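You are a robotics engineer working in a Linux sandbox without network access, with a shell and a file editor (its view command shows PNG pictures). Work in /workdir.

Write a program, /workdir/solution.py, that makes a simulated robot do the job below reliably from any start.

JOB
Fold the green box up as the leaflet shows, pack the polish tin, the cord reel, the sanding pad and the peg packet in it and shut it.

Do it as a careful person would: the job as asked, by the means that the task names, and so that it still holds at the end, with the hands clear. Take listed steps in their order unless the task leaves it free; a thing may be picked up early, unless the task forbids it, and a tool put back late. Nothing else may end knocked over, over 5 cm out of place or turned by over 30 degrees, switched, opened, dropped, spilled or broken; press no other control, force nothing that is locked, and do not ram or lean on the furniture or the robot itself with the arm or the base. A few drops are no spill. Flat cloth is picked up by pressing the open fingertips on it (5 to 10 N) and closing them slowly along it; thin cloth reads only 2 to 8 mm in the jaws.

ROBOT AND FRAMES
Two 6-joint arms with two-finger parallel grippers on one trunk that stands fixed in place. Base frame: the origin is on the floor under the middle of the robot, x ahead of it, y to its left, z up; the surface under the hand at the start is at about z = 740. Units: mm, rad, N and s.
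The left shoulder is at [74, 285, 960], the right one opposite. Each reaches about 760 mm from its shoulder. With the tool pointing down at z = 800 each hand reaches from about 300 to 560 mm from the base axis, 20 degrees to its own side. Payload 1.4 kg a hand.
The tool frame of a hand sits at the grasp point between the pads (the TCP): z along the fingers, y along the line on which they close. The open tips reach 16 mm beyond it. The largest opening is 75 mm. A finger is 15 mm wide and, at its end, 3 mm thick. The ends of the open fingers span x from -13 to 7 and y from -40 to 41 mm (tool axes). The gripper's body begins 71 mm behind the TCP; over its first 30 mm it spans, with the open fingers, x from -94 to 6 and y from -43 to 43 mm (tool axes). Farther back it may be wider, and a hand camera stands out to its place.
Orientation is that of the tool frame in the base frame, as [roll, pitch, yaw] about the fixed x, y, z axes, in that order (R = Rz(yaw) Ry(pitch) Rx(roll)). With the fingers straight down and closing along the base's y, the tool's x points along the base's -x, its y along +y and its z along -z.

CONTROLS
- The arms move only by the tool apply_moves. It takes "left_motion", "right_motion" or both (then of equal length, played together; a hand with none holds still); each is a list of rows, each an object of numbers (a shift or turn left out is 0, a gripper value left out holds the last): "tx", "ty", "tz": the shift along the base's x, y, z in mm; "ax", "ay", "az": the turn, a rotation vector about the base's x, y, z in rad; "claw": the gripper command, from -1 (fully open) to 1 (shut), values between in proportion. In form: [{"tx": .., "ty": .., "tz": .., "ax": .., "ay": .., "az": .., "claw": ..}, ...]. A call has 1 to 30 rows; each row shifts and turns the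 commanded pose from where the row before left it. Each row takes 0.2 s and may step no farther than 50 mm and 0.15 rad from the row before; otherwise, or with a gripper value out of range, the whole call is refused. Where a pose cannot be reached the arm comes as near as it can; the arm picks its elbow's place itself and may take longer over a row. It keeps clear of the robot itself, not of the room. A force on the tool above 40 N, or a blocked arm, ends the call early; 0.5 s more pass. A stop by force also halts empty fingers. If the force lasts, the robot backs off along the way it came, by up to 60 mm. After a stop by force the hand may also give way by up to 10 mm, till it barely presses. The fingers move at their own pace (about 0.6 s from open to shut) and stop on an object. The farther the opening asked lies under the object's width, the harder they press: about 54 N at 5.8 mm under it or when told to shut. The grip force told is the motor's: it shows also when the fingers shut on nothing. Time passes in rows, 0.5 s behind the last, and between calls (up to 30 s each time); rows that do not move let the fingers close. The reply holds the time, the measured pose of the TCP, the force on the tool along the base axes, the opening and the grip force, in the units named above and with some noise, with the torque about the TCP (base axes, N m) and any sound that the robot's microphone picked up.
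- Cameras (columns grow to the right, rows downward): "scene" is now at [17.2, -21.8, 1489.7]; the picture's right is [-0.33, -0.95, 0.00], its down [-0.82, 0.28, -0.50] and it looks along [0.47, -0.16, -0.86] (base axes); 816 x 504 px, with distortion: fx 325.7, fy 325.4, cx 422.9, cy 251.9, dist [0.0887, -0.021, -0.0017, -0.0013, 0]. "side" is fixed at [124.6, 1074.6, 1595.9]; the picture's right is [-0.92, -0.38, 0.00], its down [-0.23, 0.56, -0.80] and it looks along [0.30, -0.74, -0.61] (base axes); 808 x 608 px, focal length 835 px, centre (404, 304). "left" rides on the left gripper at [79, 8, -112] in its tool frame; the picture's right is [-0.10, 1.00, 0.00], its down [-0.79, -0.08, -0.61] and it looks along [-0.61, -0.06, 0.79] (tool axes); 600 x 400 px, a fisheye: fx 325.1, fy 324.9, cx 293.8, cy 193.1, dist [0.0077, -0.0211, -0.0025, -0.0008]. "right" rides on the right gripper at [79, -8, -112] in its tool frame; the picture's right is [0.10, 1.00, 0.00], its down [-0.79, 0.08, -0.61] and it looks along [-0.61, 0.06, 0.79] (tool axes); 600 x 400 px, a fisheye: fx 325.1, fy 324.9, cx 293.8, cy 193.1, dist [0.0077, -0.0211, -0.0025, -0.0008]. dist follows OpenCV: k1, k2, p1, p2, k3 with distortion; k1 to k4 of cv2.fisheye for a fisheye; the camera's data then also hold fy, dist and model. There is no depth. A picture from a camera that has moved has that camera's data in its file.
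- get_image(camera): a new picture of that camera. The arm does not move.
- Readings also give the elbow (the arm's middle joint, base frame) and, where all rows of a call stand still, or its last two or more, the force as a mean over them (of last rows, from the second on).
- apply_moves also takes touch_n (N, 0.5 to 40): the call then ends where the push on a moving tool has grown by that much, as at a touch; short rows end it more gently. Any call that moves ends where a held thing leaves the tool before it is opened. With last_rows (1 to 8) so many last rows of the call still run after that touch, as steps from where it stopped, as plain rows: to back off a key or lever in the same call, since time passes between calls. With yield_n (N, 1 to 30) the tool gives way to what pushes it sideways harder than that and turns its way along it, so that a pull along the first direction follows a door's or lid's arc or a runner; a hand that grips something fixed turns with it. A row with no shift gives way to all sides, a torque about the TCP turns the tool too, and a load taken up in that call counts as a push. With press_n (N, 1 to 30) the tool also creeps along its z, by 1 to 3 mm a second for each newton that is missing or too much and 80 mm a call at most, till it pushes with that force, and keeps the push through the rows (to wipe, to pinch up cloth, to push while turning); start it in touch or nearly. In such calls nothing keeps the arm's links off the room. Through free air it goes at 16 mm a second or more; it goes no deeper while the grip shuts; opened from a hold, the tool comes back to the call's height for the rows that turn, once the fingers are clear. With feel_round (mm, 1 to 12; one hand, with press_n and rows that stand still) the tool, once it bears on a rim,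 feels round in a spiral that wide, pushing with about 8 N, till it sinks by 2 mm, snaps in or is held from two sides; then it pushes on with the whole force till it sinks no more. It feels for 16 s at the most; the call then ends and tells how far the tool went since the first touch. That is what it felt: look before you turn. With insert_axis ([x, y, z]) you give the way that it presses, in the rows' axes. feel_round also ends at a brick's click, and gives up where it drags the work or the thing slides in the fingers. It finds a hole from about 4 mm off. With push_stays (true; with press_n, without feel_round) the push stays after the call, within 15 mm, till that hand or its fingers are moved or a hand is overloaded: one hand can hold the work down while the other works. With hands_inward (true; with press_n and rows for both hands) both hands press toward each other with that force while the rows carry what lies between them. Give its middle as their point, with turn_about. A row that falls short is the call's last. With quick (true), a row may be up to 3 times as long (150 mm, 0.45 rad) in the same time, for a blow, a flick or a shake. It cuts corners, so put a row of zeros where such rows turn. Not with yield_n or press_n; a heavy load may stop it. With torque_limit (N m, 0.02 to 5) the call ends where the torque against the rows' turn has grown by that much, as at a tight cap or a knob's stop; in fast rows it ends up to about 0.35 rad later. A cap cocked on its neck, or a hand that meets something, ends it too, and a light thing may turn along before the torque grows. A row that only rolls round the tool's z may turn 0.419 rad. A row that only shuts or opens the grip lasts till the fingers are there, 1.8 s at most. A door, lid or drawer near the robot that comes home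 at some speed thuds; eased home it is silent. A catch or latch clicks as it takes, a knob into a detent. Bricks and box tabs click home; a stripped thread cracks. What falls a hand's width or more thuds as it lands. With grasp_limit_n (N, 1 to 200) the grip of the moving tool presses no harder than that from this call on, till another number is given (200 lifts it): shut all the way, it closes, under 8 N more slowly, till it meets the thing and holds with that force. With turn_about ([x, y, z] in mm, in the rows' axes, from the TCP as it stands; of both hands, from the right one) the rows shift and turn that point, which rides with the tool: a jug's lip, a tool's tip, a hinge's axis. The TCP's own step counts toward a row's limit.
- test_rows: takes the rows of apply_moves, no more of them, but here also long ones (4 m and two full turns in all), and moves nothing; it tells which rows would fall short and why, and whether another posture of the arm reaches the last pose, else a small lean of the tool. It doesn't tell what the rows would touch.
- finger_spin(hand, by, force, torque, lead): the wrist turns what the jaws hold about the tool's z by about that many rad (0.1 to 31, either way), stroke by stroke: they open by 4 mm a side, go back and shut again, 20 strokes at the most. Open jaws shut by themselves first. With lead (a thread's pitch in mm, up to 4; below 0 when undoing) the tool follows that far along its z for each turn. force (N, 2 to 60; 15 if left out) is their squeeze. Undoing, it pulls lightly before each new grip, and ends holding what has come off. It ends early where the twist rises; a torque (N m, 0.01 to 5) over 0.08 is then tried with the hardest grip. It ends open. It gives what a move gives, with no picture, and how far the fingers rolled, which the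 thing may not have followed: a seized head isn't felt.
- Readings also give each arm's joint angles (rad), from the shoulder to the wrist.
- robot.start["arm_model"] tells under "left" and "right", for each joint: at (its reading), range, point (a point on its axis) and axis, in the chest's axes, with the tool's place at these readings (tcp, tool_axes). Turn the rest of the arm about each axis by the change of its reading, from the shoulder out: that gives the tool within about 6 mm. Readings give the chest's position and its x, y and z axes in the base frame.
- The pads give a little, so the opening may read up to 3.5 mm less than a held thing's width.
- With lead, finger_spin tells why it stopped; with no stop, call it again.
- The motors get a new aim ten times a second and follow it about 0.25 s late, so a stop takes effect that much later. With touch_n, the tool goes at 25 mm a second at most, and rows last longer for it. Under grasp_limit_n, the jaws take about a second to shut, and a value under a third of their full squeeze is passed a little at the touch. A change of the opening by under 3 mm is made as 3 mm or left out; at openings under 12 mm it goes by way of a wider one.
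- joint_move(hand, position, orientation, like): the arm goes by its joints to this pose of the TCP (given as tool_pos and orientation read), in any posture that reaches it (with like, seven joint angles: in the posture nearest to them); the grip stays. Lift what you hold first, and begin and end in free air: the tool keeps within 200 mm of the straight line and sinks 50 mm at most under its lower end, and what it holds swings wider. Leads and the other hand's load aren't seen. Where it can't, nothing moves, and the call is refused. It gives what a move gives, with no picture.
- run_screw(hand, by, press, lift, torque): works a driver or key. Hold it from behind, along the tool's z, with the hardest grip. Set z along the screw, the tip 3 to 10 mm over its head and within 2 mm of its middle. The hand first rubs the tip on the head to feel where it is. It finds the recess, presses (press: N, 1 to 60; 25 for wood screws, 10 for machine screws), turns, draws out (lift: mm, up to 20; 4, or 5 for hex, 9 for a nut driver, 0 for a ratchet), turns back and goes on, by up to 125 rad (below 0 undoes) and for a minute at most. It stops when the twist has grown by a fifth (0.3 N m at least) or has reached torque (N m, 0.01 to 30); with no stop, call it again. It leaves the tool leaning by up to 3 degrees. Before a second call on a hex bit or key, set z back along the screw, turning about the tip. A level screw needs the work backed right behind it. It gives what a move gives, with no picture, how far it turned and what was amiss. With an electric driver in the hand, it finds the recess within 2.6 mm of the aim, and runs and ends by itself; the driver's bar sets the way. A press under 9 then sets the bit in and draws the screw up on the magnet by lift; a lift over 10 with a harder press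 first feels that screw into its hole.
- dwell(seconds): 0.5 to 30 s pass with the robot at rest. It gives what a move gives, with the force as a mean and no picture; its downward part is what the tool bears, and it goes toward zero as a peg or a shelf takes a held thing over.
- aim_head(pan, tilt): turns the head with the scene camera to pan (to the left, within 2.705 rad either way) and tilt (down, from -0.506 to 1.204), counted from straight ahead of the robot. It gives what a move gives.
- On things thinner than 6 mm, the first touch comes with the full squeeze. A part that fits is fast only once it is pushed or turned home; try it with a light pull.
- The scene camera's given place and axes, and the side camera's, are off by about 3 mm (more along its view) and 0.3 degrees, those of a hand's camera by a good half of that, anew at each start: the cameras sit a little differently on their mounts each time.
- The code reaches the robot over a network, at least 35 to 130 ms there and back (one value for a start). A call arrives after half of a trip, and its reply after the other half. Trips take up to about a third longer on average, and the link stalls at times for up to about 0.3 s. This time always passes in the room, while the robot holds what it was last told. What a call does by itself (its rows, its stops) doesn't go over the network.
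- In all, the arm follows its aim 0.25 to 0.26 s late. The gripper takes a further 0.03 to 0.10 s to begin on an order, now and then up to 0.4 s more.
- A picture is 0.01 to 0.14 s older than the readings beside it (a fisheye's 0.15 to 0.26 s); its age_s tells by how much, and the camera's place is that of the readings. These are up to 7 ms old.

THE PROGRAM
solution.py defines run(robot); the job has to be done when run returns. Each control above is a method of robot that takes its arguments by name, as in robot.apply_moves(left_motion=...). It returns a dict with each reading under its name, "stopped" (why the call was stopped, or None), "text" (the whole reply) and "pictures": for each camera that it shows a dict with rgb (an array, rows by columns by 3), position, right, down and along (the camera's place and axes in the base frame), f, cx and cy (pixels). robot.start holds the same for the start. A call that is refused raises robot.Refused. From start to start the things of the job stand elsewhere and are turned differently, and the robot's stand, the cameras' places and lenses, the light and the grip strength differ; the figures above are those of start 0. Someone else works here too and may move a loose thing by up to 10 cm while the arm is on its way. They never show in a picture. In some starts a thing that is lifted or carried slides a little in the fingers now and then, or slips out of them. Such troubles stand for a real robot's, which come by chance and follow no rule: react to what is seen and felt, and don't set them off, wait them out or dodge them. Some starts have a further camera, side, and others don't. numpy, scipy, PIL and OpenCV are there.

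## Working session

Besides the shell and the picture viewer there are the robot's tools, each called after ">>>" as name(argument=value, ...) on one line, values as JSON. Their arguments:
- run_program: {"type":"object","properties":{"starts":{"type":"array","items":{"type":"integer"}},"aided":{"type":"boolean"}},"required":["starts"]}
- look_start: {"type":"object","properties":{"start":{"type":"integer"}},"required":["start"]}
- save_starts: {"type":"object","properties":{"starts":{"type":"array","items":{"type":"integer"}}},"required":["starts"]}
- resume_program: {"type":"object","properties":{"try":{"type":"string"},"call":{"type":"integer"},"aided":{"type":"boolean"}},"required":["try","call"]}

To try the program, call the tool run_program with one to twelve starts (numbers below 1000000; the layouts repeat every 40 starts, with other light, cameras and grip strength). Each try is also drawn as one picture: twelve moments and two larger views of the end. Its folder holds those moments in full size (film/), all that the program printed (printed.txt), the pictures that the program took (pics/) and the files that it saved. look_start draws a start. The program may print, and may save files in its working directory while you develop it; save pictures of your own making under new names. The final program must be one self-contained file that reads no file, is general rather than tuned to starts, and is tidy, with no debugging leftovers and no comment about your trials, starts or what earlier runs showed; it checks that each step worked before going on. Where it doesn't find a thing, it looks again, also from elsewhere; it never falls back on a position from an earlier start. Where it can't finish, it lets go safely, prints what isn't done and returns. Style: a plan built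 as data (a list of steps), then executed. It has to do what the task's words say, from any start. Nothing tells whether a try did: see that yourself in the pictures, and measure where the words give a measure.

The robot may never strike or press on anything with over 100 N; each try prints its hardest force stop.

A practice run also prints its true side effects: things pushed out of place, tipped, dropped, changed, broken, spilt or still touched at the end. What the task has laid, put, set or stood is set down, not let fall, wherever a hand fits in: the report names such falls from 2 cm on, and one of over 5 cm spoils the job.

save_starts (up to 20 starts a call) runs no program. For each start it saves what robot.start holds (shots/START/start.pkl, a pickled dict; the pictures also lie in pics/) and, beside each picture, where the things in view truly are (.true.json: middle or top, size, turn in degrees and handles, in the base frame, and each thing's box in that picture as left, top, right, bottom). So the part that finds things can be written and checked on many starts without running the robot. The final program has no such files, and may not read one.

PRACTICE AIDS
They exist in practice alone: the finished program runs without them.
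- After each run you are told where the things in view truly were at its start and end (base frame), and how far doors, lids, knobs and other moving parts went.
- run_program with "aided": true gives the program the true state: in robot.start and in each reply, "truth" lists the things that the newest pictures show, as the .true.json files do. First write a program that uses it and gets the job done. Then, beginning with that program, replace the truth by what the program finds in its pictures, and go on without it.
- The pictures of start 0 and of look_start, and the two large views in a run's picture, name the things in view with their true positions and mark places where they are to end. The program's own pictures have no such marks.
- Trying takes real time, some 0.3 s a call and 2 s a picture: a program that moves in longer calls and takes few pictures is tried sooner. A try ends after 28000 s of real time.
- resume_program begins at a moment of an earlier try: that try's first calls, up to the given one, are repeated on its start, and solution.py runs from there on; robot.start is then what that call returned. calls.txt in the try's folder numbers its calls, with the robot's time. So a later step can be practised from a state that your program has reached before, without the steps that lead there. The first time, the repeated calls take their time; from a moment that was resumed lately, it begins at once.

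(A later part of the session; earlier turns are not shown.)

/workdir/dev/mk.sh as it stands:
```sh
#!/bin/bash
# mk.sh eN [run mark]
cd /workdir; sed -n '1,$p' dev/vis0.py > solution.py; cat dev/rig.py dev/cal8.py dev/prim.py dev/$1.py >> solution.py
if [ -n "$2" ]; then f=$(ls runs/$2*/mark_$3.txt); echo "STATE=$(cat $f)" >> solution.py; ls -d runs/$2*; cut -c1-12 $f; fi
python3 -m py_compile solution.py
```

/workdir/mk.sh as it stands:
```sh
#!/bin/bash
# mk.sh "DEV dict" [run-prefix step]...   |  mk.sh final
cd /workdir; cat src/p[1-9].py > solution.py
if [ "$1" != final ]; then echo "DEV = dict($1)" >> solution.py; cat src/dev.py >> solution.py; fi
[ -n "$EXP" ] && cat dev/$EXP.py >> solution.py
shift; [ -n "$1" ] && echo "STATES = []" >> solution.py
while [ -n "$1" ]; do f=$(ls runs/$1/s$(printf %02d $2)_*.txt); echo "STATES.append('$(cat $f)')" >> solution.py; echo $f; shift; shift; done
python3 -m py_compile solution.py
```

```bash
cd /workdir && cat src/p3.py src/p4.py
```

```text
# ---------------------------------------------------------------- the robot

class Key:
    """A place in some frame for a point of the hand, with the hand's turn, its opening and its push."""

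    def __init__(self, frame, p, R, opening=None, push=(0, 0, 0), tip=TIP, rows=1, grip=False):
        self.p, self.R, self.push = at(frame, p), frame[:3, :3] @ R, frame[:3, :3] @ push
        self.opening, self.tip, self.rows, self.grip = opening, vec(*tip), rows, grip

    @property
    def pose(self):
        return pose(self.R, self.p - self.R @ self.tip)

    def but(self, shift=0, **changes):
        key = copy.copy(self)
        vars(key).update(changes, p=self.p + shift)
        return key

    def back(self, length):
        """The key drawn back along the fingers, with no push."""
        return self.but(-length * self.R[:, 2], push=np.zeros(3), rows=1)

    def over(self, height, **changes):
        """The same key at a height above the bench, with no push."""
        return self.but(vec(0, 0, TABLE + height - self.p[2]), **{'push': np.zeros(3), 'rows': 1, **changes})


class Stopped(Trouble):
    """The robot has ended a move early."""


def row_between(start, end):
    return dict(zip(('tx', 'ty', 'tz', 'ax', 'ay', 'az'), (apart(end, start) / (1, 1, 1, 200, 200, 200)).tolist()))


class Rig:
    """The robot, with what is known of its errors, of the bench and of the things on it."""

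    def __init__(self, robot):
        self.robot, self.reading = robot, dict(robot.start)
        self.arms = {hand: Arm(hand, inv(self.read(hand)) @ camera_pose(robot.start['pictures'][hand])) for hand in HANDS}
        self.command = {hand: self.read(hand) for hand in HANDS}
        self.jaws = {hand: self.opening(hand) for hand in HANDS}
        self.last = {hand: Key(self.read(hand), (0, 0, 0), np.eye(3), tip=(0, 0, 0)) for hand in HANDS}
        self.head_error, self.sightings, self.placements, self.colours = np.zeros(6), [], [], {}
        self.box, self.bench, self.things, self.sounds, self.retry = Box(x=400, y=100), None, {}, [], 0

    def call(self, control, **arguments):
        reply = getattr(self.robot, control)(**arguments)
        self.reading.update(reply)
        self.sounds += re.findall(r'click', reply['text'])
        return reply

    def wait(self, seconds):
        self.call('dwell', seconds=seconds)

    def read(self, hand):
        return pose(Rotation.from_euler('xyz', self.reading[hand + '_orientation']).as_matrix(), self.reading[hand + '_tool_pos'])

    def opening(self, hand):
        return self.reading[hand + '_opening']

    def tool(self, hand):
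        return self.arms[hand].tool(backward(hand, self.read(hand)))

    def miss(self, hand, key):
        """How far the hand's point is short of the key."""
        return key.p - at(self.tool(hand), key.tip)

    # ------------------------------------------------------------ moving

    def aim(self, hand, key):
        """The joint angles to ask for: the soft joints give the push when they are held back from them."""
        q = self.arms[hand].joints(key.pose)
        T, points, axes = forward(hand, q)
        return np.clip(q + np.cross(axes, at(T, key.tip) - points) @ key.push / 1000 / STIFFNESS, LOW, HIGH)

    def path(self, hand, start, key, count):
        """Poses from start to the key: the tool turns as the joints would take it, and goes round the trunk on long ways."""
        q0, q1, poses = backward(hand, start), self.aim(hand, key), [start]
        a, b = start[:3, 3], forward(hand, q1)[0][:3, 3]
        for t in np.linspace(0, 1, count + 1)[1:]:
            p = a + t * (b - a)
            if norm(b - a) > 200:
                p[:2] *= max(1, min(380, norm(a[:2]) + t * (norm(b[:2]) - norm(a[:2]))) / norm(p[:2]))
            T = pose(forward(hand, q0 + t * (q1 - q0))[0][:3, :3], p)
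            poses.append(forward(hand, np.clip(backward(hand, T), LOW, HIGH))[0])
        return poses

    def rows(self, hand, key, step):
        """The rows that take a hand to a key, each with the pose that it starts from."""
        count, size = key.rows, 1
        while size >= 1:
            count = int(np.ceil(count * size))
            poses = self.path(hand, self.command[hand], key, count)
            size = 0.999 * max(max(norm(d[:3]) / step, norm(d[3:]) / 24) for d in map(apart, poses[1:], poses))
        rows = list(map(row_between, poses, poses[1:]))
        if key.grip or key.opening is not None:
            openings = np.zeros(count) if key.grip else np.linspace(self.jaws[hand], key.opening, count + 1)[1:]
            for row, opening in zip(rows, openings):
                row['claw'] = float(np.clip(1 - opening / 37.5, -1, 1))
            self.jaws[hand] = openings[-1]
        self.command[hand], self.last[hand] = poses[-1], key
        return zip(rows, poses)

    def go(self, hand, *keys, step=20, retries=2, **options):
        """Take a hand through the keys. After a stop, try the rest again; a place just out of reach is passed over."""
        if self.last[hand].grip:
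            self.jaws[hand] = self.opening(hand)
        plan = [(row, start, index) for index, key in enumerate(keys) for row, start in self.rows(hand, key, step)]
        for first in range(0, len(plan), 30):
            part = plan[first:first + 30]
            reply = self.call('apply_moves', **{hand + '_motion': [row for row, _, _ in part]}, **options)
            stop, short = reply['stopped'], re.search(r'out of reach.*', reply['text'])
            if stop or short:
                number = re.search(r'row (\d+)', stop or short.group())
                _, self.command[hand], index = part[min(int(number.group(1)), len(part)) - 1 if number else 0]
                gap, rest = norm(self.miss(hand, keys[index])), keys[index + (not stop):]
                self.jaws[hand], self.last[hand] = self.opening(hand), self.here(hand, keys[index])
                if stop:
                    self.take_up()
                if stop and not retries:
                    raise Stopped(stop)
                if not stop and gap > 12:
                    raise Trouble('a place is out of reach')
                return self.go(hand, *rest, step=step, retries=retries - bool(stop), **options)

    def take_up(self):
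        """A stop leaves both hands slack where they are: a hand that was holding something down presses again."""
        self.sync(*HANDS)
        for hand in HANDS:
            if self.last[hand].push.any():
                self.go(hand, self.last[hand], retries=0)

    def here(self, hand, key):
        """The key, moved to where the hand has got to."""
        return key.but(-self.miss(hand, key), R=self.tool(hand)[:3, :3], push=np.zeros(3), opening=None, rows=4)

    def sync(self, *hands):
        """In free air: count further moves from where the hands have got to, which takes out their sag."""
        for hand in hands:
            self.command[hand] = self.read(hand)

    def hover(self, hand, key, height, **changes):
        """Bring the empty hand over a key, with the fingers set for it."""
        self.go(hand, key.over(height, **changes), step=40, grasp_limit_n=200)
        if abs(self.opening(hand) - self.jaws[hand]) > 6:
            self.wait(1)
        self.sync(hand)

    def lift(self, hand, height=110):
        """Ease the push off and go straight up."""
        key = self.last[hand].but(push=np.zeros(3), opening=None, grip=False, rows=3)
        if key.p[2] < TABLE + height:
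            self.go(hand, key.but(vec(0, 0, 4)), key.over(height), step=25)

    def park(self, *hands):
        for hand in hands:
            self.lift(hand)
            key = Key(BENCH, (280, 1.4 * SHOULDER[hand][1], 170), lean(0, 10), 75)
            if norm(key.p - self.last[hand].p) > 1:
                self.go(hand, key, step=45)
                self.sync(hand)

    def servo(self, hand, keys, bias=0, passes=2, mask=1, limit=25, gain=0.9, **options):
        """Go through the keys, shifted by a bias that grows by what the hand falls short of the last."""
        for _ in range(passes):
            self.go(hand, *[key.but(bias) for key in keys], **options)
            keys, miss = keys[-1:], self.miss(hand, keys[-1])
            miss = mask @ miss if np.ndim(mask) else miss
            bias = np.clip(bias + gain * miss, -limit, limit)
            if norm(miss) < 2:
                break
        return bias

    def ease(self, hand, *keys):
        """The least room that the keys leave the joints; more than 16 degrees is no better."""
        return min(16, *[room(self.aim(hand, key)) for key in keys])

    def fits(self, hand, key, margin=6):
        """Whether the arm reaches the key and keeps off the big things on the bench there."""
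        q = self.arms[hand].joints(key.pose)
        if room(q) < margin:
            return False
        balls = self.arms[hand].balls(q, 75)
        return (self.bench.clearance(balls) > balls[:, 3] - 0.35 * (balls[:, 2] - TABLE)).all()

    def allowed(self, hand, *keys, margin=0):
        """Whether the robot itself finds nothing in the way of these keys, were they nearer to it by the margin."""
        poses = [self.command[hand]]
        for key in keys:
            poses += self.path(hand, poses[-1], key.but(vec(-margin, 0, 0)), 2)[1:]
        return 'short by' not in self.call('test_rows', **{hand + '_motion': list(map(row_between, poses, poses[1:]))})['text']

    # ------------------------------------------------------------ looking

    def camera(self, name, given):
        """Where a camera truly is, from the place that the robot gives for it."""
        if name == 'scene':
            return nudged(given, self.head_error)
        return self.arms[name].camera(backward(name, given @ inv(self.arms[name].mount)))

    def look(self, name):
        picture = self.call('get_image', camera=name)['pictures'][name]
        balls = [arm.balls(backward(hand, self.read(hand)), self.opening(hand))[:-3 if hand == name else None]
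                 for hand, arm in self.arms.items()]
        return View(picture, self.camera(name, camera_pose(picture)), np.concatenate(balls))

    def sight(self, name, view, rough=False):
        """Note where a camera was in relation to the box, for the calibration."""
        view.T = self.camera(name, camera_pose(view.picture))
        T, information, share = fit_camera(view, self.box, rough)
        if share < 0.6:
            return False
        weights = inv(np.linalg.cholesky(0.5 * inv(information) + 0.09 * np.eye(6)))
        self.sightings.append((name, camera_pose(view.picture), len(self.placements) - 1, T, weights))
        self.colours.setdefault(name, []).extend(bench_colours(view, self.box)[::10])
        return True

    def adjust(self):
        """Fit the arms' and the head's errors, and the box's places, to all the sightings."""
        def residuals(x):
            self.arms[LEFT].error, self.arms[RIGHT].error, self.head_error = x[:15], x[15:30], x[30:36]
            moves = [box.frame @ flat(*d) @ inv(box.frame) for box, d in zip(self.placements, x[36:].reshape(-1, 3))]
            return np.concatenate([weights @ apart(self.camera(name, given), moves[i] @ T)
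                                   for name, given, i, T, weights in self.sightings])
        x = np.r_[self.arms[LEFT].error, self.arms[RIGHT].error, self.head_error, np.zeros(3 * len(self.placements))]
        spread = np.r_[Arm.SPREAD, Arm.SPREAD, [4] * 3, [1.3] * 3, [8, 8, 2] * len(self.placements)]
        for scale in (20, 2):
            x, _ = settle(residuals, x, spread, scale)
        residuals(x)
        box = self.placements[-1]
        (px, py, _), yaw = at(box.frame, (*x[-3:-1], 0)), box['yaw'] + x[-1]
        return box.but({'x': px, 'y': py, 'yaw': yaw})

    def colour(self, name):
        return np.median(self.colours[name], 0)

    def track(self, *hands, scans=()):
        """Bring the box up to date: its place and its folds; scans name folds to be sought anew, and between which angles."""
        views = [self.look(name) for name in ('scene', *hands)]
        box, share = self.follow(views, self.box)
        if share < 0.5:
            found = self.follow(views, search_box(views[0], self.box, self.box['yaw'] + np.arange(-60, 61, 6))[1])
            if found[1] > max(0.55, share):
                box, share = found
        for ranges in scans:
            box = scan_folds(views, box, ranges)
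        if scans:
            box, share = self.follow(views, box)
        if share < 0.35:
            raise Trouble('the box is not seen')
        self.box = box

    @staticmethod
    def follow(views, box):
        spread = {'x': 10, 'y': 10, 'yaw': 4, **{name: 3 for name in NAMES if box[name]}}
        box, _, share = fit_box(views, box, spread)
        return box, share

    def expect(self, folds):
        self.box = self.box.but(folds)

    def spot(self, name, camera, view, x, y):
        """Look for a thing on the bench within x and y; gives its place, or None."""
        top = Map(view, x, y, THINGS[name][2], 2)
        free = (top.points[..., 0] > self.bench.edge(top.points[..., 1]) - 20) & (self.bench.clearance(top.points) > -10)
        signs = [(2 * like * free - 1) * top.shown for like in likeness(name, top, self.colour(camera), self.box)]
        score, *place = search_thing(name, top, *signs)
        return vec(*place) if score > LEAST_FIT[name] else None


# ---------------------------------------------------------------- getting ready

def survey(rig):
    """Find the blank, the bench's edge and what else stands there."""
    rig.park(*HANDS)
    for pan, tilt in ((0, 1.0), (0.4, 0.9), (-0.4, 0.9)):
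        rig.call('aim_head', pan=pan, tilt=tilt)
        view = rig.look('scene')
        fits = [rig.follow([view], search_box(view, rig.box, np.arange(start, start + 180, 6))[1]) for start in (-90, 90)]
        box, share = max(fits, key=lambda fit: fit[1])
        if share > 0.6:
            rig.box, rig.colours['scene'] = box.but({'yaw': wrap(box['yaw'])}), list(bench_colours(view, box))
            rig.go(RIGHT, Key(BENCH, (310, -130, 190), lean(0, 10), 75), step=45)
            rig.bench = Bench([view, rig.look('scene')], rig.colour('scene'), box)
            return
    raise Trouble('the blank is not found')


def viewpoints(rig, hand, count):
    """Postures, as unlike each other as can be, in which a hand's camera has a good view of the blank."""
    arm, chance, found = rig.arms[hand], np.random.default_rng(len(rig.sightings)), []
    for u, v, far, toward, tilt, spin in chance.uniform((-60, -120, 170, -180, 0, -110), (60, 260, 340, 180, 40, 110), (2500, 6)):
        R = lean(toward, tilt, spin)
        along = R @ arm.mount[:3, 2]
        key = Key(np.eye(4), at(rig.box.frame, (u, v, 0)) - far * along + R @ (TIP - arm.mount[:3, 3]), R, 75)
        wrist = at(key.pose, (-44, 0, -166))
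        if along[2] < -0.6 and 70 < key.p[2] - TABLE < 150 and min(key.p[0], wrist[0]) > 250 and \
                wrist[1] * np.sign(SHOULDER[hand][1]) > -130 and rig.fits(hand, key, 12):
< truncated lines 303-322 >
...            rough = sum(sighting[0] == hand for sighting in rig.sightings) < 4
                if rig.sight(*views[-1], rough) and rough:
                    rig.adjust()
        rig.park(hand)
    for _ in range(2):
        rig.box = rig.placements[-1] = rig.adjust()
        del rig.sightings[known:]
        for view in views:
            rig.sight(*view)
    box = rig.adjust()
    rig.track()
    if norm(apart(rig.box.frame, box.frame)) > 6:
        del rig.sightings[known:]
        raise Trouble('the blank has moved')
    if min(sum(sighting[0] == hand for sighting in rig.sightings) for hand in HANDS) < count * 0.6:
        raise Trouble('too few views of the blank')


# ---------------------------------------------------------------- moving the box

WORK_Y = 10
INWARD = {LEFT: -90, RIGHT: 90}
HEEL = (5, 0, 16)


def work_x(rig, flap=0):
    """Where the box is best worked on; further in if the fingers are to raise a flap that ends so far before its middle."""
    edge = rig.bench.edge(WORK_Y)
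    return max(np.clip(edge + 155, 378, 385), edge + 95, edge + flap + 23, 394 * bool(flap))


def route(rig, x, y=WORK_Y):
    """Places by which the box can be slid to its work place, clear of what stands there and safely on the bench."""
    box, middle = rig.box, vec(0, 60, 0)
    X, Y = np.meshgrid(np.arange(200, 661, 15.), np.arange(-100, 501, 15.), indexing='ij')
    grid = np.stack([X, Y, 0 * X], -1)
    rim = box.but({'x': 0, 'y': 0, 'yaw': 0}).place(RIM_PANEL, RIM_POINT)[::8] - middle
    ends = at(box.frame, middle), at(flat(x, y), middle)
    options = []
    for turn in (-wrap(box['yaw']), -wrap(box['yaw']) + 360 * np.sign(wrap(box['yaw']))):
        count = int(max(abs(turn) / 10, norm((ends[1] - ends[0])[:2]) / 25)) + 1
        cost, totals = norm((grid - ends[0])[..., :2], axis=-1) ** 2, []
        for t in np.linspace(0, 1, count + 1)[1:]:
            points = grid[:, :, None] + rim @ rz(box['yaw'] + t * turn).T
            faults = (25 - rig.bench.clearance(points).min(-1), rig.bench.edge(Y) + 85 - X, 130 - points[..., 0].min(-1))
            totals.append(cost)
            cost = minimum_filter(cost, 5) + sum(np.maximum(fault, 0) ** 2 for fault in faults) + 30 + \
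                norm((grid - ends[0] - t * (ends[1] - ends[0]))[..., :2], axis=-1) ** 2 / 100
        spots = [ends[1]]
        for total in totals[:0:-1]:
            near = np.abs(grid - spots[-1])[..., :2].max(-1) < 38
            spots.append(grid[near][total[near].argmin()])
        yaws = box['yaw'] + turn * np.linspace(0, 1, count + 1)[1:]
        frames = [BENCH @ flat(*spot[:2], yaw) @ flat(*-middle[:2]) for spot, yaw in zip(spots[::-1], yaws)]
        options.append((cost[norm((grid - ends[1])[..., :2], axis=-1) < 12].min(), [box.frame] + frames))
    return min(options, key=lambda option: option[0])[1]


def facing(hand, tilt):
    """The turn of a hand that reaches in from its own side."""
    return lean(INWARD[hand], tilt, INWARD[hand])


class Grip:
    """A way for a hand to stand astride a standing side, near its crease."""

    def __init__(self, hand, su, v, spin=None, tilt=30):
        spin = INWARD[hand] if spin is None else spin
        self.hand, self.su, self.v, self.R = hand, su, v, lean(spin, tilt, spin)

    def key(self, frame, opening=3, angle=90, push=0, **more):
        point = (self.su * (86.5 + 8 * cos(angle)), self.v, HALF + 8 * sin(angle))
        return Key(frame, point, ry(self.su * (90 - angle)) @ self.R, opening, (0, 0, -push), HEEL, grip=opening <= 3, **more)

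    def take(self, rig):
        frame = rig.box.frame
        rig.hover(self.hand, self.key(frame, 58), 100)
        rig.go(self.hand, self.key(frame, 58), self.key(frame, 16, rows=4), self.key(frame, rows=5), grasp_limit_n=200)
        if not 1 < rig.opening(self.hand) < 5:
            raise Trouble('the side is not in the fingers')


def standing(rig):
    return [su for su in SIDE if rig.box[SIDE[su]] > 35]


def choose_grip(rig, frames):
    """The grip that can follow the route farthest, and the part of the route that it can follow."""
    def ease(grip, frame):
        key = grip.key(frame)
        if key.p[0] < 255 or not rig.fits(grip.hand, key) or not rig.fits(grip.hand, key.over(100)):
            return 0
        return min(room(rig.arms[grip.hand].joints(key.pose)), 30)

    choices = []
    for way in product(HANDS, standing(rig), (-35, 35), (-90, 90), (30, 8)):
        grip = Grip(*way)
        eases = list(takewhile(bool, (ease(grip, frame) for frame in frames)))
        if len(eases) > 1:
            choices.append((len(eases) + min(eases) / 40 + 0.1 * (grip.hand == LEFT), grip, frames[:len(eases)]))
    for _, grip, part in sorted(choices, key=lambda choice: -choice[0]):
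        rig.park(*[hand for hand in HANDS if hand != grip.hand])
        if rig.allowed(grip.hand, grip.key(part[0]).over(100), *map(grip.key, part[::3] + part[-1:]), grip.key(part[-1]).over(100)):
            return grip, part
    raise Trouble('the box is out of reach')


def tow(rig, frames):
    """Take the box by a standing side and bring it along its route, as far as one hand can follow."""
    grip, frames = choose_grip(rig, frames)
    grip.take(rig)
    bias = rig.servo(grip.hand, [grip.key(frame, rows=2) for frame in frames], mask=LEVEL, step=14)
    end, opened = frames[-1], grip.key(frames[-1], 50, rows=5)
    rig.go(grip.hand, opened.but(bias), opened.over(100))
    rig.expect({'x': end[0, 3], 'y': end[1, 3], 'yaw': np.degrees(np.arctan2(end[1, 0], end[0, 0]))})


def place_box(rig, flap=0, y=WORK_Y):
    """Bring the box to where both hands can work on it."""
    x = work_x(rig, flap)
    for _ in range(6):
        if -5 < rig.box['x'] - x < 14 and abs(rig.box['y'] - y) < 20 and abs(wrap(rig.box['yaw'])) < 7:
            return
        tow(rig, route(rig, x + 2, y))
        rig.park(*HANDS)
        rig.track()
    raise Trouble('the box will not go to its place')


def slide(rig, hand, start, shift, force):
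    """Press the fingertips on something and draw it along."""
    down = vec(0, 0, -force)
    push = down + 0.45 * force * shift / norm(shift)
    rig.hover(hand, start, 95)
    rig.go(hand, start.but(vec(0, 0, 12)), start.but(push=down, rows=4), start.but(push=push, rows=2),
           start.but(shift, push=push), start.but(shift, push=down, rows=3), step=12)
    rig.lift(hand)


def nudge_blank(rig):
    """Slide the flat blank toward where the left hand can raise a side."""
    shift = vec(work_x(rig, 140) - rig.box['x'], 0.3 * (170 - rig.box['y']), 0) * 1.3
    for tilt, (u, v) in product((10, 30), ((0, 60), (-60, 60), (60, 60))):
        start = Key(rig.box.frame, (u, v, 3), rz(-rig.box['yaw']) @ lean(0, tilt), 0)
        if rig.fits(LEFT, start) and rig.fits(LEFT, start.but(shift)):
            slide(rig, LEFT, start, shift, 8)
            rig.expect({'x': rig.box['x'] + 0.7 * shift[0], 'y': rig.box['y'] + 0.7 * shift[1]})
            rig.park(LEFT)
            rig.track()
            return
    raise Trouble('the blank is out of reach')


# ---------------------------------------------------------------- moving the things

GRASP = (0, 0, 13)


def in_box(rig, place):
    return np.abs(at(inv(rig.box.frame), (*place[:2], TABLE))[:2]).max() < 72 and rig.box['front wall'] > 80


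def find_things(rig):
    """Bring the places of the things up to date; missing ones are looked for by the hand's camera too."""
    rig.park(*HANDS)
    view = rig.look('scene')
    places = {name: rig.spot(name, 'scene', view, (140, 840), (-600, 500)) for name in THINGS}
    for x, y in [(rig.box['x'] - 30, rig.box['y'] - 30), *product((300, 480), (-420, -220))]:
        missing = [name for name, place in places.items() if place is None]
        key = Key(BENCH, (x, y, 140), lean(0, 10 if x < 400 else 25), 75)
        if missing and rig.fits(RIGHT, key):
            rig.go(RIGHT, key, key.but(rows=2), step=40)
            view = rig.look(RIGHT)
            places.update({name: rig.spot(name, RIGHT, view, (x - 120, x + 360), (y - 220, y + 220)) for name in missing})
    rig.things = {name: place for name, place in places.items() if place is not None}


def outline_gap(points, name, place):
    """How near some points come to a thing."""
    hull = footprint(name, *place)[:, :2].astype(np.float32)
    return -max(cv2.pointPolygonTest(hull, (float(x), float(y)), True) for x, y, *_ in points)


def fingers_free(rig, name, key):
    """Whether the open fingers come down clear of the other things and of the box's standing parts."""
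    points = at(key.pose, [(x, side * (key.opening / 2 + y), 8) for x in (-22, -5, 10) for side in (-1, 1) for y in (0, 8)])
    rim = rig.box.place(RIM_PANEL, RIM_POINT)
    return (norm(points[:, None, :2] - rim[rim[:, 2] > TABLE + 10, :2], axis=-1) > 6).all() and \
        all(outline_gap(points, other, place) > 5 for other, place in rig.things.items() if other != name)


def find_grasp(rig, name, goals, tilts):
    """Keys to take a thing where it stands and to set it down at the first goal (a frame) that can be served.

    An oblong thing may be taken somewhat askew: it turns straight as the fingers shut.
    """
    x, y, yaw = rig.things[name]
    for askew, tilt, opening in product((0, 15, -15, 30, -30), tilts, (75, THINGS[name][1] + 16)):
        if opening < 75 and askew or is_round(name) and askew not in (0, 15):
            continue
        for spin in sorted(askew + (np.arange(-120, 121, 30) if is_round(name) else wrap(yaw, 180) + vec(-180, 0, 180)), key=abs):
            take = Key(BENCH, (x, y, 7 + 2 * HALF * in_box(rig, (x, y))), lean(spin, tilt, spin), opening, tip=GRASP)
            if rig.fits(RIGHT, take) and rig.fits(RIGHT, take.over(75)) and fingers_free(rig, name, take):
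                leaves = (Key(goal, (0, 0, 7), lean(0, tilt), tip=GRASP) for goal in goals)
                leave = next((key for key in leaves if rig.fits(RIGHT, key) and rig.fits(RIGHT, key.over(85))), None)
                if leave and rig.allowed(RIGHT, take.over(75), take.but(vec(-8, 0, 0)), take.over(75), leave.over(85), leave):
                    return take, leave
    return None


def close_in(rig, name, goals, tilts):
    """Bring the open hand over a thing and check its place with the hand's camera; gives the grasp, if there is one."""
    for _ in range(5):
        grasp = find_grasp(rig, name, goals, tilts)
        if not grasp:
            return None
        (take, leave), (x, y, yaw) = grasp, rig.things[name]
        rig.hover(RIGHT, take, 75)
        rig.wait(0.5)
        place = rig.spot(name, RIGHT, rig.look(RIGHT), (x - 130, x + 130), (y - 130, y + 130))
        if place is None:
            break
        shift, turn = vec(*place[:2] - (x, y), 0), 0 if is_round(name) else wrap(place[2] - yaw, 180)
        rig.things[name] = vec(*place[:2], yaw + turn)
        if norm(shift) < 15 and abs(turn) < 18:
            return take.but(shift, R=rz(turn) @ take.R), leave
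    raise Trouble(f'the {name} is not where it was')


def carry(rig, name, grasp, height):
    """Take the thing that lies under the hand and set it down."""
    (take, leave), width = grasp, THINGS[name][1]
    rig.servo(RIGHT, [take.over(35), take.but(rows=3)], mask=LEVEL, limit=6)
    rig.go(RIGHT, rig.last[RIGHT].but(grip=True, rows=6), grasp_limit_n=20)
    if not width - 8 < rig.opening(RIGHT) < width + 4:
        raise Trouble(f'the {name} is not in the fingers')
    leave = leave.but(grip=True)
    rig.go(RIGHT, take.over(height, grip=True), leave.over(height), retries=0)
    rig.sync(RIGHT)
    rig.go(RIGHT, leave.but(vec(0, 0, 10)), leave.but(push=vec(0, 0, -1.5), rows=3), retries=0)
    rig.go(RIGHT, leave.but(grip=False, opening=rig.opening(RIGHT) + 11, rows=4), leave.over(110, grip=False))


def draw_nearer(rig, name):
    """Slide a thing that cannot be grasped where it stands, with the fingertips hooked over its far edge."""
    x, y, yaw = rig.things[name]
    away = vec(x, y) - SHOULDER[RIGHT][:2]
    toward, length = np.degrees(np.arctan2(away[1], away[0])), np.clip(norm(away) - 510, 60, 150)
    for turn, tilt, share in product((0, 25, -25, 50, -50, 90, -90), (40, 50, 60, 66), (1, 0.6)):
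        way = vec(cos(toward + turn), sin(toward + turn), 0)
        rim = max(d for d in range(45) if outline_gap([vec(x, y, 0) + d * way], name, (x, y, yaw)) < 0)
        start = Key(BENCH, vec(x, y, 12) + (rim + 16) * way, lean(toward, tilt, toward - 90), 0)
        shift = -share * (length + 16) * way
        track = vec(x, y, 0) + np.linspace(0, 1, 6)[1:, None] * shift
        free = all(outline_gap(track, other, place) > 40 for other, place in rig.things.items() if other != name)
        keys = [start.over(95), start, start.but(shift), start.but(shift).over(110)]
        if free and box_gap(track, [rig.box.frame]) > 35 and all(rig.fits(RIGHT, key, 4) for key in keys) and rig.allowed(RIGHT, *keys):
            return slide(rig, RIGHT, start, shift, 3)
    raise Trouble(f'the {name} is out of reach')


def box_gap(points, frames):
    """How near some points come to the flat blank at any of these places."""
    rim = np.concatenate([at(frame, RIM_POINT[::4]) for frame in frames])
    return norm(np.asarray(points)[:, None, :2] - rim[:, :2], axis=-1).min()


def in_the_way(rig, points, frames):
    """Whether some points lie where the box is to pass, or where the hands work round it."""
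    x, y = np.asarray(points).T[:2]
    return box_gap(points, frames) < 30 or \
        ((x > work_x(rig) - 175) & (x < work_x(rig, 134) + 175) & (y > WORK_Y - 255)).any()


def set_aside(rig, name, frames):
    """Move a thing to a free spot out of the way, where it can be taken well."""
    x, y, _ = rig.things[name]
    spots = [(sx, sy) for sx in range(340, 620, 15) for sy in range(-470, -100, 15)
             if sx > rig.bench.edge(sy) + 55 and rig.bench.clearance((sx, sy)) > 75
             and all(outline_gap([(sx, sy)], other, place) > 58 for other, place in rig.things.items() if other != name)
             and not in_the_way(rig, footprint(name, sx, sy, 0), frames)]
    spots.sort(key=lambda spot: np.hypot(spot[0] - x, 0.5 * (spot[1] - y)) + abs(spot[0] - 440)
               + 10 * max(0, 65 - rig.bench.clearance(spot, sure=True)))
    grasp = close_in(rig, name, [BENCH @ flat(*spot) for spot in spots], (10, 22, 0, -15, 33, 42))
    if grasp:
        carry(rig, name, grasp, 45)
    else:
        draw_nearer(rig, name)


def clear_way(rig):
    """Set the things aside that lie where the box is to be worked on."""
    frames = route(rig, work_x(rig) + 2)
    for _ in range(10):
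        find_things(rig)
        names = [name for name, place in rig.things.items() if in_the_way(rig, footprint(name, *place), frames)]
        if not names:
            return
        set_aside(rig, min(names, key=lambda name: norm(rig.things[name][:2] - SHOULDER[RIGHT][:2])), frames)
    raise Trouble('the things are still in the way')
```

```bash
cd /workdir && cat mv.sh && ./mv.sh 093_start49 98 130 | cut -c1-220; grep -n "" runs/093_start49/out.txt | sed -n 1,50p | cut -c1-260
```

```text
#!/bin/bash
# mv.sh run from to : moves, compact
d=$(ls -d runs/$1* | tail -1)
awk -F'[][]' -v a=${2:-0} -v b=${3:-99999} '$2>=a && $2<=b' $d/moves.txt | sed 's/ push \[0 0 0\]//; s/ at / /; s/  |/|/; s/-0\.0/0/g; s/\.0\b//g; s/ ang \[[^]]*\]//'
[99] L 11 [-66 40 100] miss [1.4 -2.7 -1] F [-1 0 0] lag 0 3 o 74.9 
[102] L 2 [-67 40 75] miss [1.1 -0.1 -2] F [0 1 2] lag 0 2 o 74.9 
[103] L 10 [-67 40 3] miss [4.4 -3.9 4.7] push [0 0 -22] F [0 -1 24] lag 3 54 o 74.9 
[104] L 5 [-67 40 3] miss [3.2 -2.3 3.2] push [3 0 -22] F [-6 -3 22] lag 1 39 o 69.8 
[105] L 10 [-67 40 3] miss [-6.7 -0.8 5.6] push [0 0 -19] F [3 -3 16] lag 0 31 o 40 
[106] L 8 [-67 40 40] miss [-0.2 -1.4 2.8] F [4 -3 -2] lag 0 3 o 74.9 
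[107] L 9 [-67 40 3] miss [4.4 -3.3 3.4] push [0 0 -22] F [3 -2 24] lag 2 55 o 74.6 
[108] L 5 [-67 40 3] miss [7.4 -5.5 3.5] push [3 0 -22] F [-3 -3 27] lag 0 36 o 59.8 
[109] L 10 [-67 40 3] miss [-1.9 -3 8.7] push [0 0 -19] F [2 -2 14] lag 2 20 o 17.3 
[110] L 9 [-87 40 3] miss [-2.6 -5 1.5] push [0 0 -10] F [0 -1 11] lag 1 19 o 0 
[111] L 8 [-67 40 40] miss [0.1 -3.1 3.3] F [0 1 -1] lag 0 4 o 74.9 
[112] L 8 [-67 40 3] miss [3.3 -1.7 2.7] push [0 0 -22] F [4 -1 25] lag 2 55 o 74.6 
[113] L 5 [-67 40 3] miss [6.1 -2.3 2.6] push [3 0 -22] F [0 -2 22] lag 1 37 o 57 
[114] L 4 [-67 40 3] miss [6.8 -2.3 2.8] push [2 0 -22] F [-1 -3 20] lag 4 27 o 37.1 
[115] L 4 [-67 40 3] miss [10.6 -6 2.9] push [2 0 -22] F [-1 0 28] lag 2 49 o 0 
[116] L 9 [-67 40 40] miss [-0.2 -3 1] F [0 1 1] lag 0 3 o 74.6 
[117] L 10 [-67 40 3] miss [3.4 -3 3.1] push [0 0 -22] F [4 -3 24] lag 2 56 o 74.2 
[118] L 5 [-67 40 3] miss [5.5 -4.1 2.9] push [3 0 -22] F [-2 -3 24] lag 0 38 o 52.8 
[119] L 10 [-67 40 3] miss [-2 -3.6 10.1] push [0 0 -19] F [1 -3 12] lag 2 18 o 0.3 
[120] L 9 [-67 40 40] miss [-1.4 -2.5 2.8] F [2 -1 -1] lag 0 4 o 74.9 
[121] L 9 [-67 40 3] miss [2.4 -1.3 2.8] push [0 0 -22] F [6 -3 24] lag 2 56 o 74.6 
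[122] L 5 [-67 40 3] miss [5.8 -3.1 3.3] push [3 0 -22] F [-1 -4 23] lag 1 36 o 57.3 
[123] L 4 [-67 40 3] miss [6.5 -1.5 3.2] push [2 0 -22] F [-2 -3 19] lag 4 27 o 41.3 
[124] L 4 [-67 40 3] miss [10.4 -5.5 3.1] push [2 0 -22] F [-1 1 29] lag 2 50 o 23.4 
[125] L 9 [-87 40 3] miss [0.5 -2 1.5] push [0 0 -10] F [-1 -1 10] lag 0 19 o 0 
[126] L 8 [-67 40 40] miss [-1.5 -0.2 2.4] F [2 0 0] lag 0 3 o 74.9 
[127] L 10 [-67 40 3] miss [2.7 -2.2 2.9] push [0 0 -22] F [4 -4 24] lag 2 57 o 74.2 
[128] L 5 [-67 40 3] miss [6.2 -4.5 3.1] push [3 0 -22] F [0 -3 22] lag 0 37 o 56 
[129] L 10 [-67 40 3] miss [-1.4 -1.8 9.5] push [0 0 -19] F [0 -1 12] lag 2 19 o 9 
[130] L 9 [-87 40 3] miss [-2.2 -4.9 1.5] push [0 0 -10] F [-2 1 11] lag 0 19 o 0 
1:[0] === 0 find the blank t=0 real=0
2:[6]   edge (np.float64(204.0), np.float64(1.3877787807814457e-17)) at 405,184,17 err 1.1,-2.9,0.1 
3:[6] === 1 calibrate roughly t=9 real=16
4:[8]   track  at 405,184,17 err 1.1,-2.9,0.1  sh=0.99
5:[49]   track  at 405,184,17 err -1.5,2.9,0.2  sh=1.00
6:[49]   cal 13 [0.2 1.9 1.1 11.2 8.0 -1.4 11.5 -3.1 0.2 0.9 -4.4 -2.2 1.4 0.9 -0.9] [0.1 2.3 1.5 -5.5 1.3 -0.3 -1.5 -0.3 5.2 -1.3 -2.2 -0.2 0.6 0.7 -2.7] [-3.3 1.0 2.0 0.5 -0.1 0.7]
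7:[49] === 2 clear the way t=62 real=142
8:[54]   spot sanding pad right [290.0 -176.0 3.0] err [-1.0 1.0 1.0]
9:[54]   carry sanding pad 45
10:[66]   spot polish tin right [364.0 -246.0 0.0] err [0.0 2.0 0.0]
11:[66]   carry polish tin 45
12:[78]   spot cord reel right [382.0 -128.0 0.0] err [-1.0 3.0 0.0]
13:[78]   carry cord reel 45
14:[90]   spot peg packet right [470.0 -258.0 108.0] err [0.0 1.0 -1.0]
15:[90]   carry peg packet 45
16:[97] === 3 raise one side t=148 real=295
17:[101]   track l at 405,184,17 err -1.6,3.3,0.1  sh=0.93
18:[101]   pinch_up left 48 20
19:[138]   TROUBLE the flap has not come up
20:[144]   track  at 372,181,15 err -0.5,3.6,0.4  sh=0.95
21:[150]   track l at 372,181,15 err -1.4,3.3,0.1  sh=0.90
22:[150]   pinch_up left 48 20
23:[189]   TROUBLE the flap has not come up
24:[195]   track  at 328,175,9 err -0.9,3.1,-0.1  sh=0.91
25:[199]   track l at 328,175,9 err -0.9,2.6,-0.2  sh=0.90
26:[199]   pinch_up left 48 20
27:[223]   track l at 316,180,8 err -1.4,2.6,0.3 fs=65 sh=0.85
28:[223] === 4 tow the blank to its place t=389 real=750
29:[223]   tow
30:[231]   track  at 373,9,-1 err 0.0,2.9,0.2  sh=0.98
31:[231] === 5 calibrate t=409 real=786
32:[232]   track  at 373,9,-1 err 0.1,2.9,0.3  sh=0.98
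33:[298]   track  at 373,9,-1 err -0.3,2.4,0.2  sh=0.98
34:[298]   cal 33 [-0.2 2.2 0.5 11.7 8.1 -1.8 11.5 -3.3 0.2 0.9 -4.7 -2.3 1.6 0.8 -1.1] [0.3 3.1 0.5 -4.2 1.6 0.6 -0.4 -0.4 4.3 -0.5 -3.5 0.2 0.4 0.9 -3.9] [-3.6 1.3 2.1 0.4 -0.1 0.5]
35:[298] === 6 raise the other side t=484 real=924
36:[298]   tow
37:[307]   track  at 392,7,-2 err -0.7,2.5,-0.1  sh=0.97
38:[311]   track l at 392,7,-2 err -0.7,2.1,-0.2  sh=0.89
39:[311]   pinch_up left 48 20
40:[335]   track l at 399,10,-3 err -1.5,2.7,-0.1 ns=63 sh=0.91
41:[335] === 7 set the far side upright t=562 real=1038
42:[335]   tow
43:[344]   track  at 390,5,0 err -1.2,3.2,0.5  sh=0.97
44:[348]   track r at 390,5,0 err 1.1,3.3,0.8  sh=0.93
45:[366]   track lr at 389,5,0 err -0.4,3.2,0.4 fs=93 ffe=-40 fbe=-40 sh=0.85
46:[366] === 8 set the near side upright t=622 real=1132
47:[370]   track r at 389,5,0 err -0.5,2.6,0.4  sh=0.85
48:[389]   track lr at 391,5,1 err -0.2,3.0,0.1 ns=87(-17) nfe=-14(+19) nbe=-14(+7) sh=0.81
49:[393]   track r at 391,5,1 err -0.3,2.0,0.2 ns=87(-17) nfe=-14(+19) nbe=-14(+6) sh=0.80
50:[411]   track lr at 392,5,1 err -0.9,2.8,0.2 ns=94 nfe=-40 nbe=-40 sh=0.88
```

```bash
cd /workdir && cat src/dev.py src/p9.py
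```

```text
# ================================================================ DEV ONLY
import pickle, base64, zlib, time, traceback
np.set_printoptions(precision=1, suppress=True, linewidth=220, formatter={'float': lambda x: f'{x:.1f}', 'int': str})
D = dict(n=0, truth={}, t0=time.time())
KNOWN = ('time:', 'left_', 'right_', 'chest', 'head pan', 'left joints allow', 'right joints allow', 'taken', 'stops so far')
OLD = {'near': 'left', 'far': 'right'}
def P(*a):
    with open('out.txt', 'a') as f: print(f"[{D['n']}]", *a, file=f)
def tname(n):
    if n == 'tuck': return 'lid flap'
    w = n.split(); return ' '.join([OLD.get(w[0], w[0])] + w[1:]).replace('wing', 'lid wing')
def short(n): return {'front wall': 'FW', 'back wall': 'BW', 'inner wall': 'IW', 'wall top': 'WT'}.get(n) or (''.join(w[0] for w in n.split()) if ' ' in n else n[:3])
def true_box():
    t = D['truth']; b = t.get('green box')
    if not b: return None
    return Box(x=b['centre'][0], y=b['centre'][1], yaw=b['yaw'], **{n: t[tname(n)]['now'] for n in NAMES[1:] if 'now' in t.get(tname(n), {})})
def tstr(rig):
    t = true_box()
    if not t: return ' '.join(f"{short(n)}={rig.box[n]:.0f}" for n in ['x', 'y', 'yaw'] + NAMES if rig.box[n])
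    b = rig.box
    return f"at {t['x']:.0f},{t['y']:.0f},{t['yaw']:.0f} err {b['x']-t['x']:.1f},{b['y']-t['y']:.1f},{wrap(b['yaw']-t['yaw']):.1f} " + ' '.join(
        f"{short(n)}={t[n]:.0f}" + (f"({b[n]-t[n]:+.0f})" if abs(b[n] - t[n]) > 4 else '') for n in NAMES[1:] if changed(n, t[n]) or abs(b[n] - t[n]) > 4)
def changed(n, v, k='shown'):
    s = D.setdefault(k, {})
    if abs(s.get(n, 0) - v) > 2.5: s[n] = v; return True
_call = Rig.call
def call(self, control, **k):
    D['n'] += 1; r = _call(self, control, **k)
    for t in r.get('truth') or []: D['truth'][t['name'].replace('green box ', '')] = t
    for l in r['text'].split('\n'):
        if l and not any(l.startswith(x) for x in KNOWN) and (control != 'test_rows' or DEV.get('tests')): P('  TEXT', l.replace('; the commanded pose is now the measured one', '').replace(', approached as far as the arm can', '')[:150])
    if control == 'apply_moves':
        with open('moves.txt', 'a') as f:
            for h in HANDS:
                if h + '_motion' in k or self.last[h].push.any():
                    key, R = self.last[h], self.box.frame[:3, :3]
                    if h + '_motion' not in k and not DEV.get('holder'): continue
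                    tool = R.T @ self.arms[h].tool(backward(h, self.read(h)))[:3, :3] @ key.R.T @ R
                    lag = np.degrees(backward(h, self.command[h]) - backward(h, self.read(h)))
                    print(f"[{D['n']}]", h[0].upper() if h + '_motion' in k else h[0], len(k.get(h + '_motion', ())), 'at', at(inv(self.box.frame), key.p).round().astype(int), 'miss', self.miss(h, key) @ R, 'ang', np.degrees(unrot(tool)), 'push', (key.push @ R).round().astype(int),
                          'F', (np.array(r[h + '_wrist_force']) @ R).round().astype(int), 'lag', int(np.abs(lag[3:]).max()), round(norm((self.command[h] - self.read(h))[:3, 3])), 'o', self.opening(h), 'STOP' if r['stopped'] else '', file=f)
        if D.get('step') and any(w in D['step'] for w in DEV.get('peek', ())):
            D['n'] += 1; p = _call(self, 'get_image', camera=DEV.get('cam', 'scene'))
            for t in p.get('truth') or []: D['truth'][t['name'].replace('green box ', '')] = t
            t = true_box()
            with open('moves.txt', 'a') as f: f.seek(f.tell() - 1); f.truncate(); print(' |', f"{t['x']:.0f},{t['y']:.0f},{t['yaw']:.0f}", *[f"{short(n)}={t[n]:.0f}" for n in NAMES[1:] if changed(n, t[n], 'peeked')], *[f"{t[n]:.1f}" for n in DEV.get('show', ())], file=f)
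    return r
Rig.call = call
_go0 = Rig.go
def go0(self, hand, *keys, **k):
    if DEV.get('split') and any(w in D['step'] for w in DEV.get('peek', ())):
        for key in keys: _go0(self, hand, key, **k)
    else: _go0(self, hand, *keys, **k)
Rig.go = go0
_look = Rig.look
def look(self, name):
    v = _look(self, name)
    if DEV.get('save'):
        pic = dict(v.picture); pic['rgb'] = None
        pickle.dump(dict(picture=pic, T=v.T, balls=np.array([(*at(v.T, c), r) for c, r in v.balls]), box=dict(self.box), true=dict(true_box() or {}), truth={k: D['truth'].get(k) for k in THINGS},
                         colour=self.colour(name) if name in self.colours else None, step=D.get('step')), open(f"v{D['n']:04d}_{name}.pkl", 'wb'))
    return v
Rig.look = look
_track = Rig.track
def track(self, *a, **k):
    try: r = _track(self, *a, **k)
    except Trouble:
        P('  LOST', tstr(self))
        if not DEV.get('cheat'): raise
        r = None; self.box = true_box()
    P('  track', ''.join(x[0] for x in a), tstr(self), f"sh={D.get('share', 0):.2f}"); t = true_box()
    if DEV.get('cheat') and t:
        if np.hypot(t['x'] - self.box['x'], t['y'] - self.box['y']) > 9: self.box = self.box.but({n: t[n] for n in ('x', 'y', 'yaw')}); P('  CHEAT place')
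        self.box = self.box.but({n: t[n] if abs(t[n]) > 3 else 0 for n in NAMES[1:] if abs(t[n] - self.box[n]) > 5})
    return r
_follow = Rig.follow
def follow(*a, **k):
    r = _follow(*a, **k); D['share'] = r[1]; return r
Rig.follow = staticmethod(follow)
Rig.track = track
_spot = Rig.spot
def spot(self, name, camera, *a):
    r = _spot(self, name, camera, *a); t = D['truth'].get(name)
    if r is None: P('  spot', name, camera, 'NONE')
    elif t:
        e = r - (*t['centre'][:2], t['yaw']); e[2] = 0 if is_round(name) else wrap(e[2], 180)
        if camera != 'scene' or np.abs(e).max() > 6: P('  spot', name, camera, r, 'err', e)
    return r
Rig.spot = spot
def traced(f):
    def g(rig, *a, **k):
        P(' ', f.__name__, *[round(x) if isinstance(x, float) else x for x in a if isinstance(x, (str, int, float))])
        try: return f(rig, *a, **k)
        except Trouble as e: raise
    return g
def state(rig): return {k: v for k, v in vars(rig).items() if k not in ('robot', 'reading')}
class U(pickle.Unpickler):
    def find_class(self, m, n): return globals()[n] if n in ('Arm', 'Box', 'Key', 'Bench') else super().find_class(m, n)
def plain(o):
    if isinstance(o, Box): return ('@Box', dict(o))
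    if isinstance(o, (Arm, Key, Bench)): return ('@' + type(o).__name__, plain(vars(o)))
    if isinstance(o, dict): return {k: plain(v) for k, v in o.items()}
    if isinstance(o, list): return [plain(v) for v in o]
    return o
def unplain(o):
    if isinstance(o, tuple) and len(o) == 2 and isinstance(o[0], str) and o[0].startswith('@'):
        if o[0] == '@Box': return Box(o[1])
        x = object.__new__(globals()[o[0][1:]]); vars(x).update(unplain(o[1])); return x
    if isinstance(o, dict): return {k: unplain(v) for k, v in o.items()}
    if isinstance(o, list): return [unplain(v) for v in o]
    return o
def run(robot):
    if 'STATES' in globals():
        st = min((pickle.loads(zlib.decompress(base64.b64decode(x))) for x in STATES), key=lambda st: abs(st['reading']['time'] - robot.start['time'])); D.update(st['D']); D['t0'] = time.time()
        rig = object.__new__(Rig); vars(rig).update(unplain(st['rig'])); rig.robot = robot; rig.reading = {**st['reading'], **robot.start}; first = st['number']
    else:
        rig = Rig(robot); first = 0
    globals()['TRIES'] = DEV.get('tries', 1)
    for n in DEV.get('trace', ()): globals()[n] = traced(globals()[n])
    for number, (title, step, *a) in enumerate(PLAN):
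        if number < first: continue
        open(f's{number:02d}_{D["n"]}.txt', 'wb').write(base64.b64encode(zlib.compress(pickle.dumps(dict(D=D, rig=plain(state(rig)), number=number,
             reading={k: v for k, v in rig.reading.items() if k not in ('pictures', 'truth')})))))
        if number > DEV.get('last', 99) or number >= first + DEV.get('only', 99): break
        P(f"=== {number} {title} t={rig.reading['time']:.0f} real={time.time()-D['t0']:.0f}"); D['step'] = title
        def logged(rig, *a):
            try: return step(rig, *a)
            except (Trouble, robot.Refused) as e: P('  TROUBLE', str(e)[:70]); raise
        try: trouble = attempt(rig, logged, *a)
        except Exception: P('CRASH', traceback.format_exc()[-900:]); return
        if step is calibrate:
            P('  cal', len(rig.sightings), *[rig.arms[h].error for h in HANDS], rig.head_error)
        if step is survey: P('  edge', rig.bench.line, tstr(rig))
        if trouble: P('FAILED', title, trouble); return
    P('END', f"t={rig.reading['time']:.0f} real={time.time()-D['t0']:.0f}")


# ---------------------------------------------------------------- the plan

PLAN = [
    ('find the blank', survey),
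    ('calibrate roughly', calibrate, 6),
    ('clear the way', clear_way),
    ('raise one side', raise_sides, 1),
    ('tow the blank to its place', place_box),
    ('calibrate', calibrate, 10),
    ('raise the other side', raise_sides, 2),
    ('set the far side upright', set_side, FAR),
    ('set the near side upright', set_side, NEAR),
    ('fold the far back ear in', fold_ear, FAR, 1),
    ('fold the near back ear in', fold_ear, NEAR, 1),
    ('fold the far front ear in', fold_ear, FAR, -1),
    ('fold the near front ear in', fold_ear, NEAR, -1),
    ('raise the front wall', raise_front),
    ('roll the inner wall over and lock it', lock_front),
    ('raise the near wing', raise_lid_flap, WING[NEAR], wing_crease(NEAR, 230)),
    ('raise the far wing', raise_lid_flap, WING[FAR], wing_crease(FAR, 230)),
    ('raise the tuck', raise_lid_flap, 'tuck', (0, 297.5, -90, 0)),
    ('set the far wing upright', set_wing, FAR),
    ('set the near wing upright', set_wing, NEAR),
    *[(f'pack the {name}', pack, name) for name in PLACES],
    ('shut the lid', shut_lid),
    ('take the hands away', lambda rig: rig.park(*HANDS)),
]
TRIES = 5


def let_go(rig):
    """Set down or open whatever the hands hold, gently, and take them away."""
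    for hand in HANDS:
        key = rig.here(hand, rig.last[hand])
        with suppress(Trouble):
            if key.grip and rig.opening(hand) > 25:
                rig.go(hand, key.over(8), touch_n=6, retries=0)
                key = rig.here(hand, key)
        with suppress(Trouble):
            key = key.but(grip=False, opening=min(rig.opening(hand) + 14 * key.grip, 75))
            rig.go(hand, key, key.back(max(0, TABLE + 75 - key.p[2])))
    for hand in HANDS * 2:
        with suppress(Trouble):
            rig.park(hand)


def attempt(rig, step, *arguments):
    """Carry out a step; after a trouble, free the hands, look and try again. Gives the trouble that stays, if any."""
    trouble = None
    for rig.retry in range(TRIES):
        try:
            if trouble:
                let_go(rig)
                if rig.bench:
                    with suppress(Trouble):
                        rig.track()
            return step(rig, *arguments)
        except (Trouble, rig.robot.Refused) as error:
            trouble = error
    return trouble


def run(robot):
    rig = Rig(robot)
    for number, (title, *step) in enumerate(PLAN):
        trouble = attempt(rig, *step)
        if trouble:
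            attempt(rig, let_go)
            print(f'Stopped: {trouble}. Not done:', '; '.join(title for title, *_ in PLAN[number:]))
            return
    print('The box is folded, packed and shut.')
```

```bash
cd /workdir && ./mk.sh "save=0,cheat=1,tries=1,last=3,peek=('one side',),cam='left',split=1,show=('near side','far side'),trace=('pinch_up',)"
```

```text
(no output)
```

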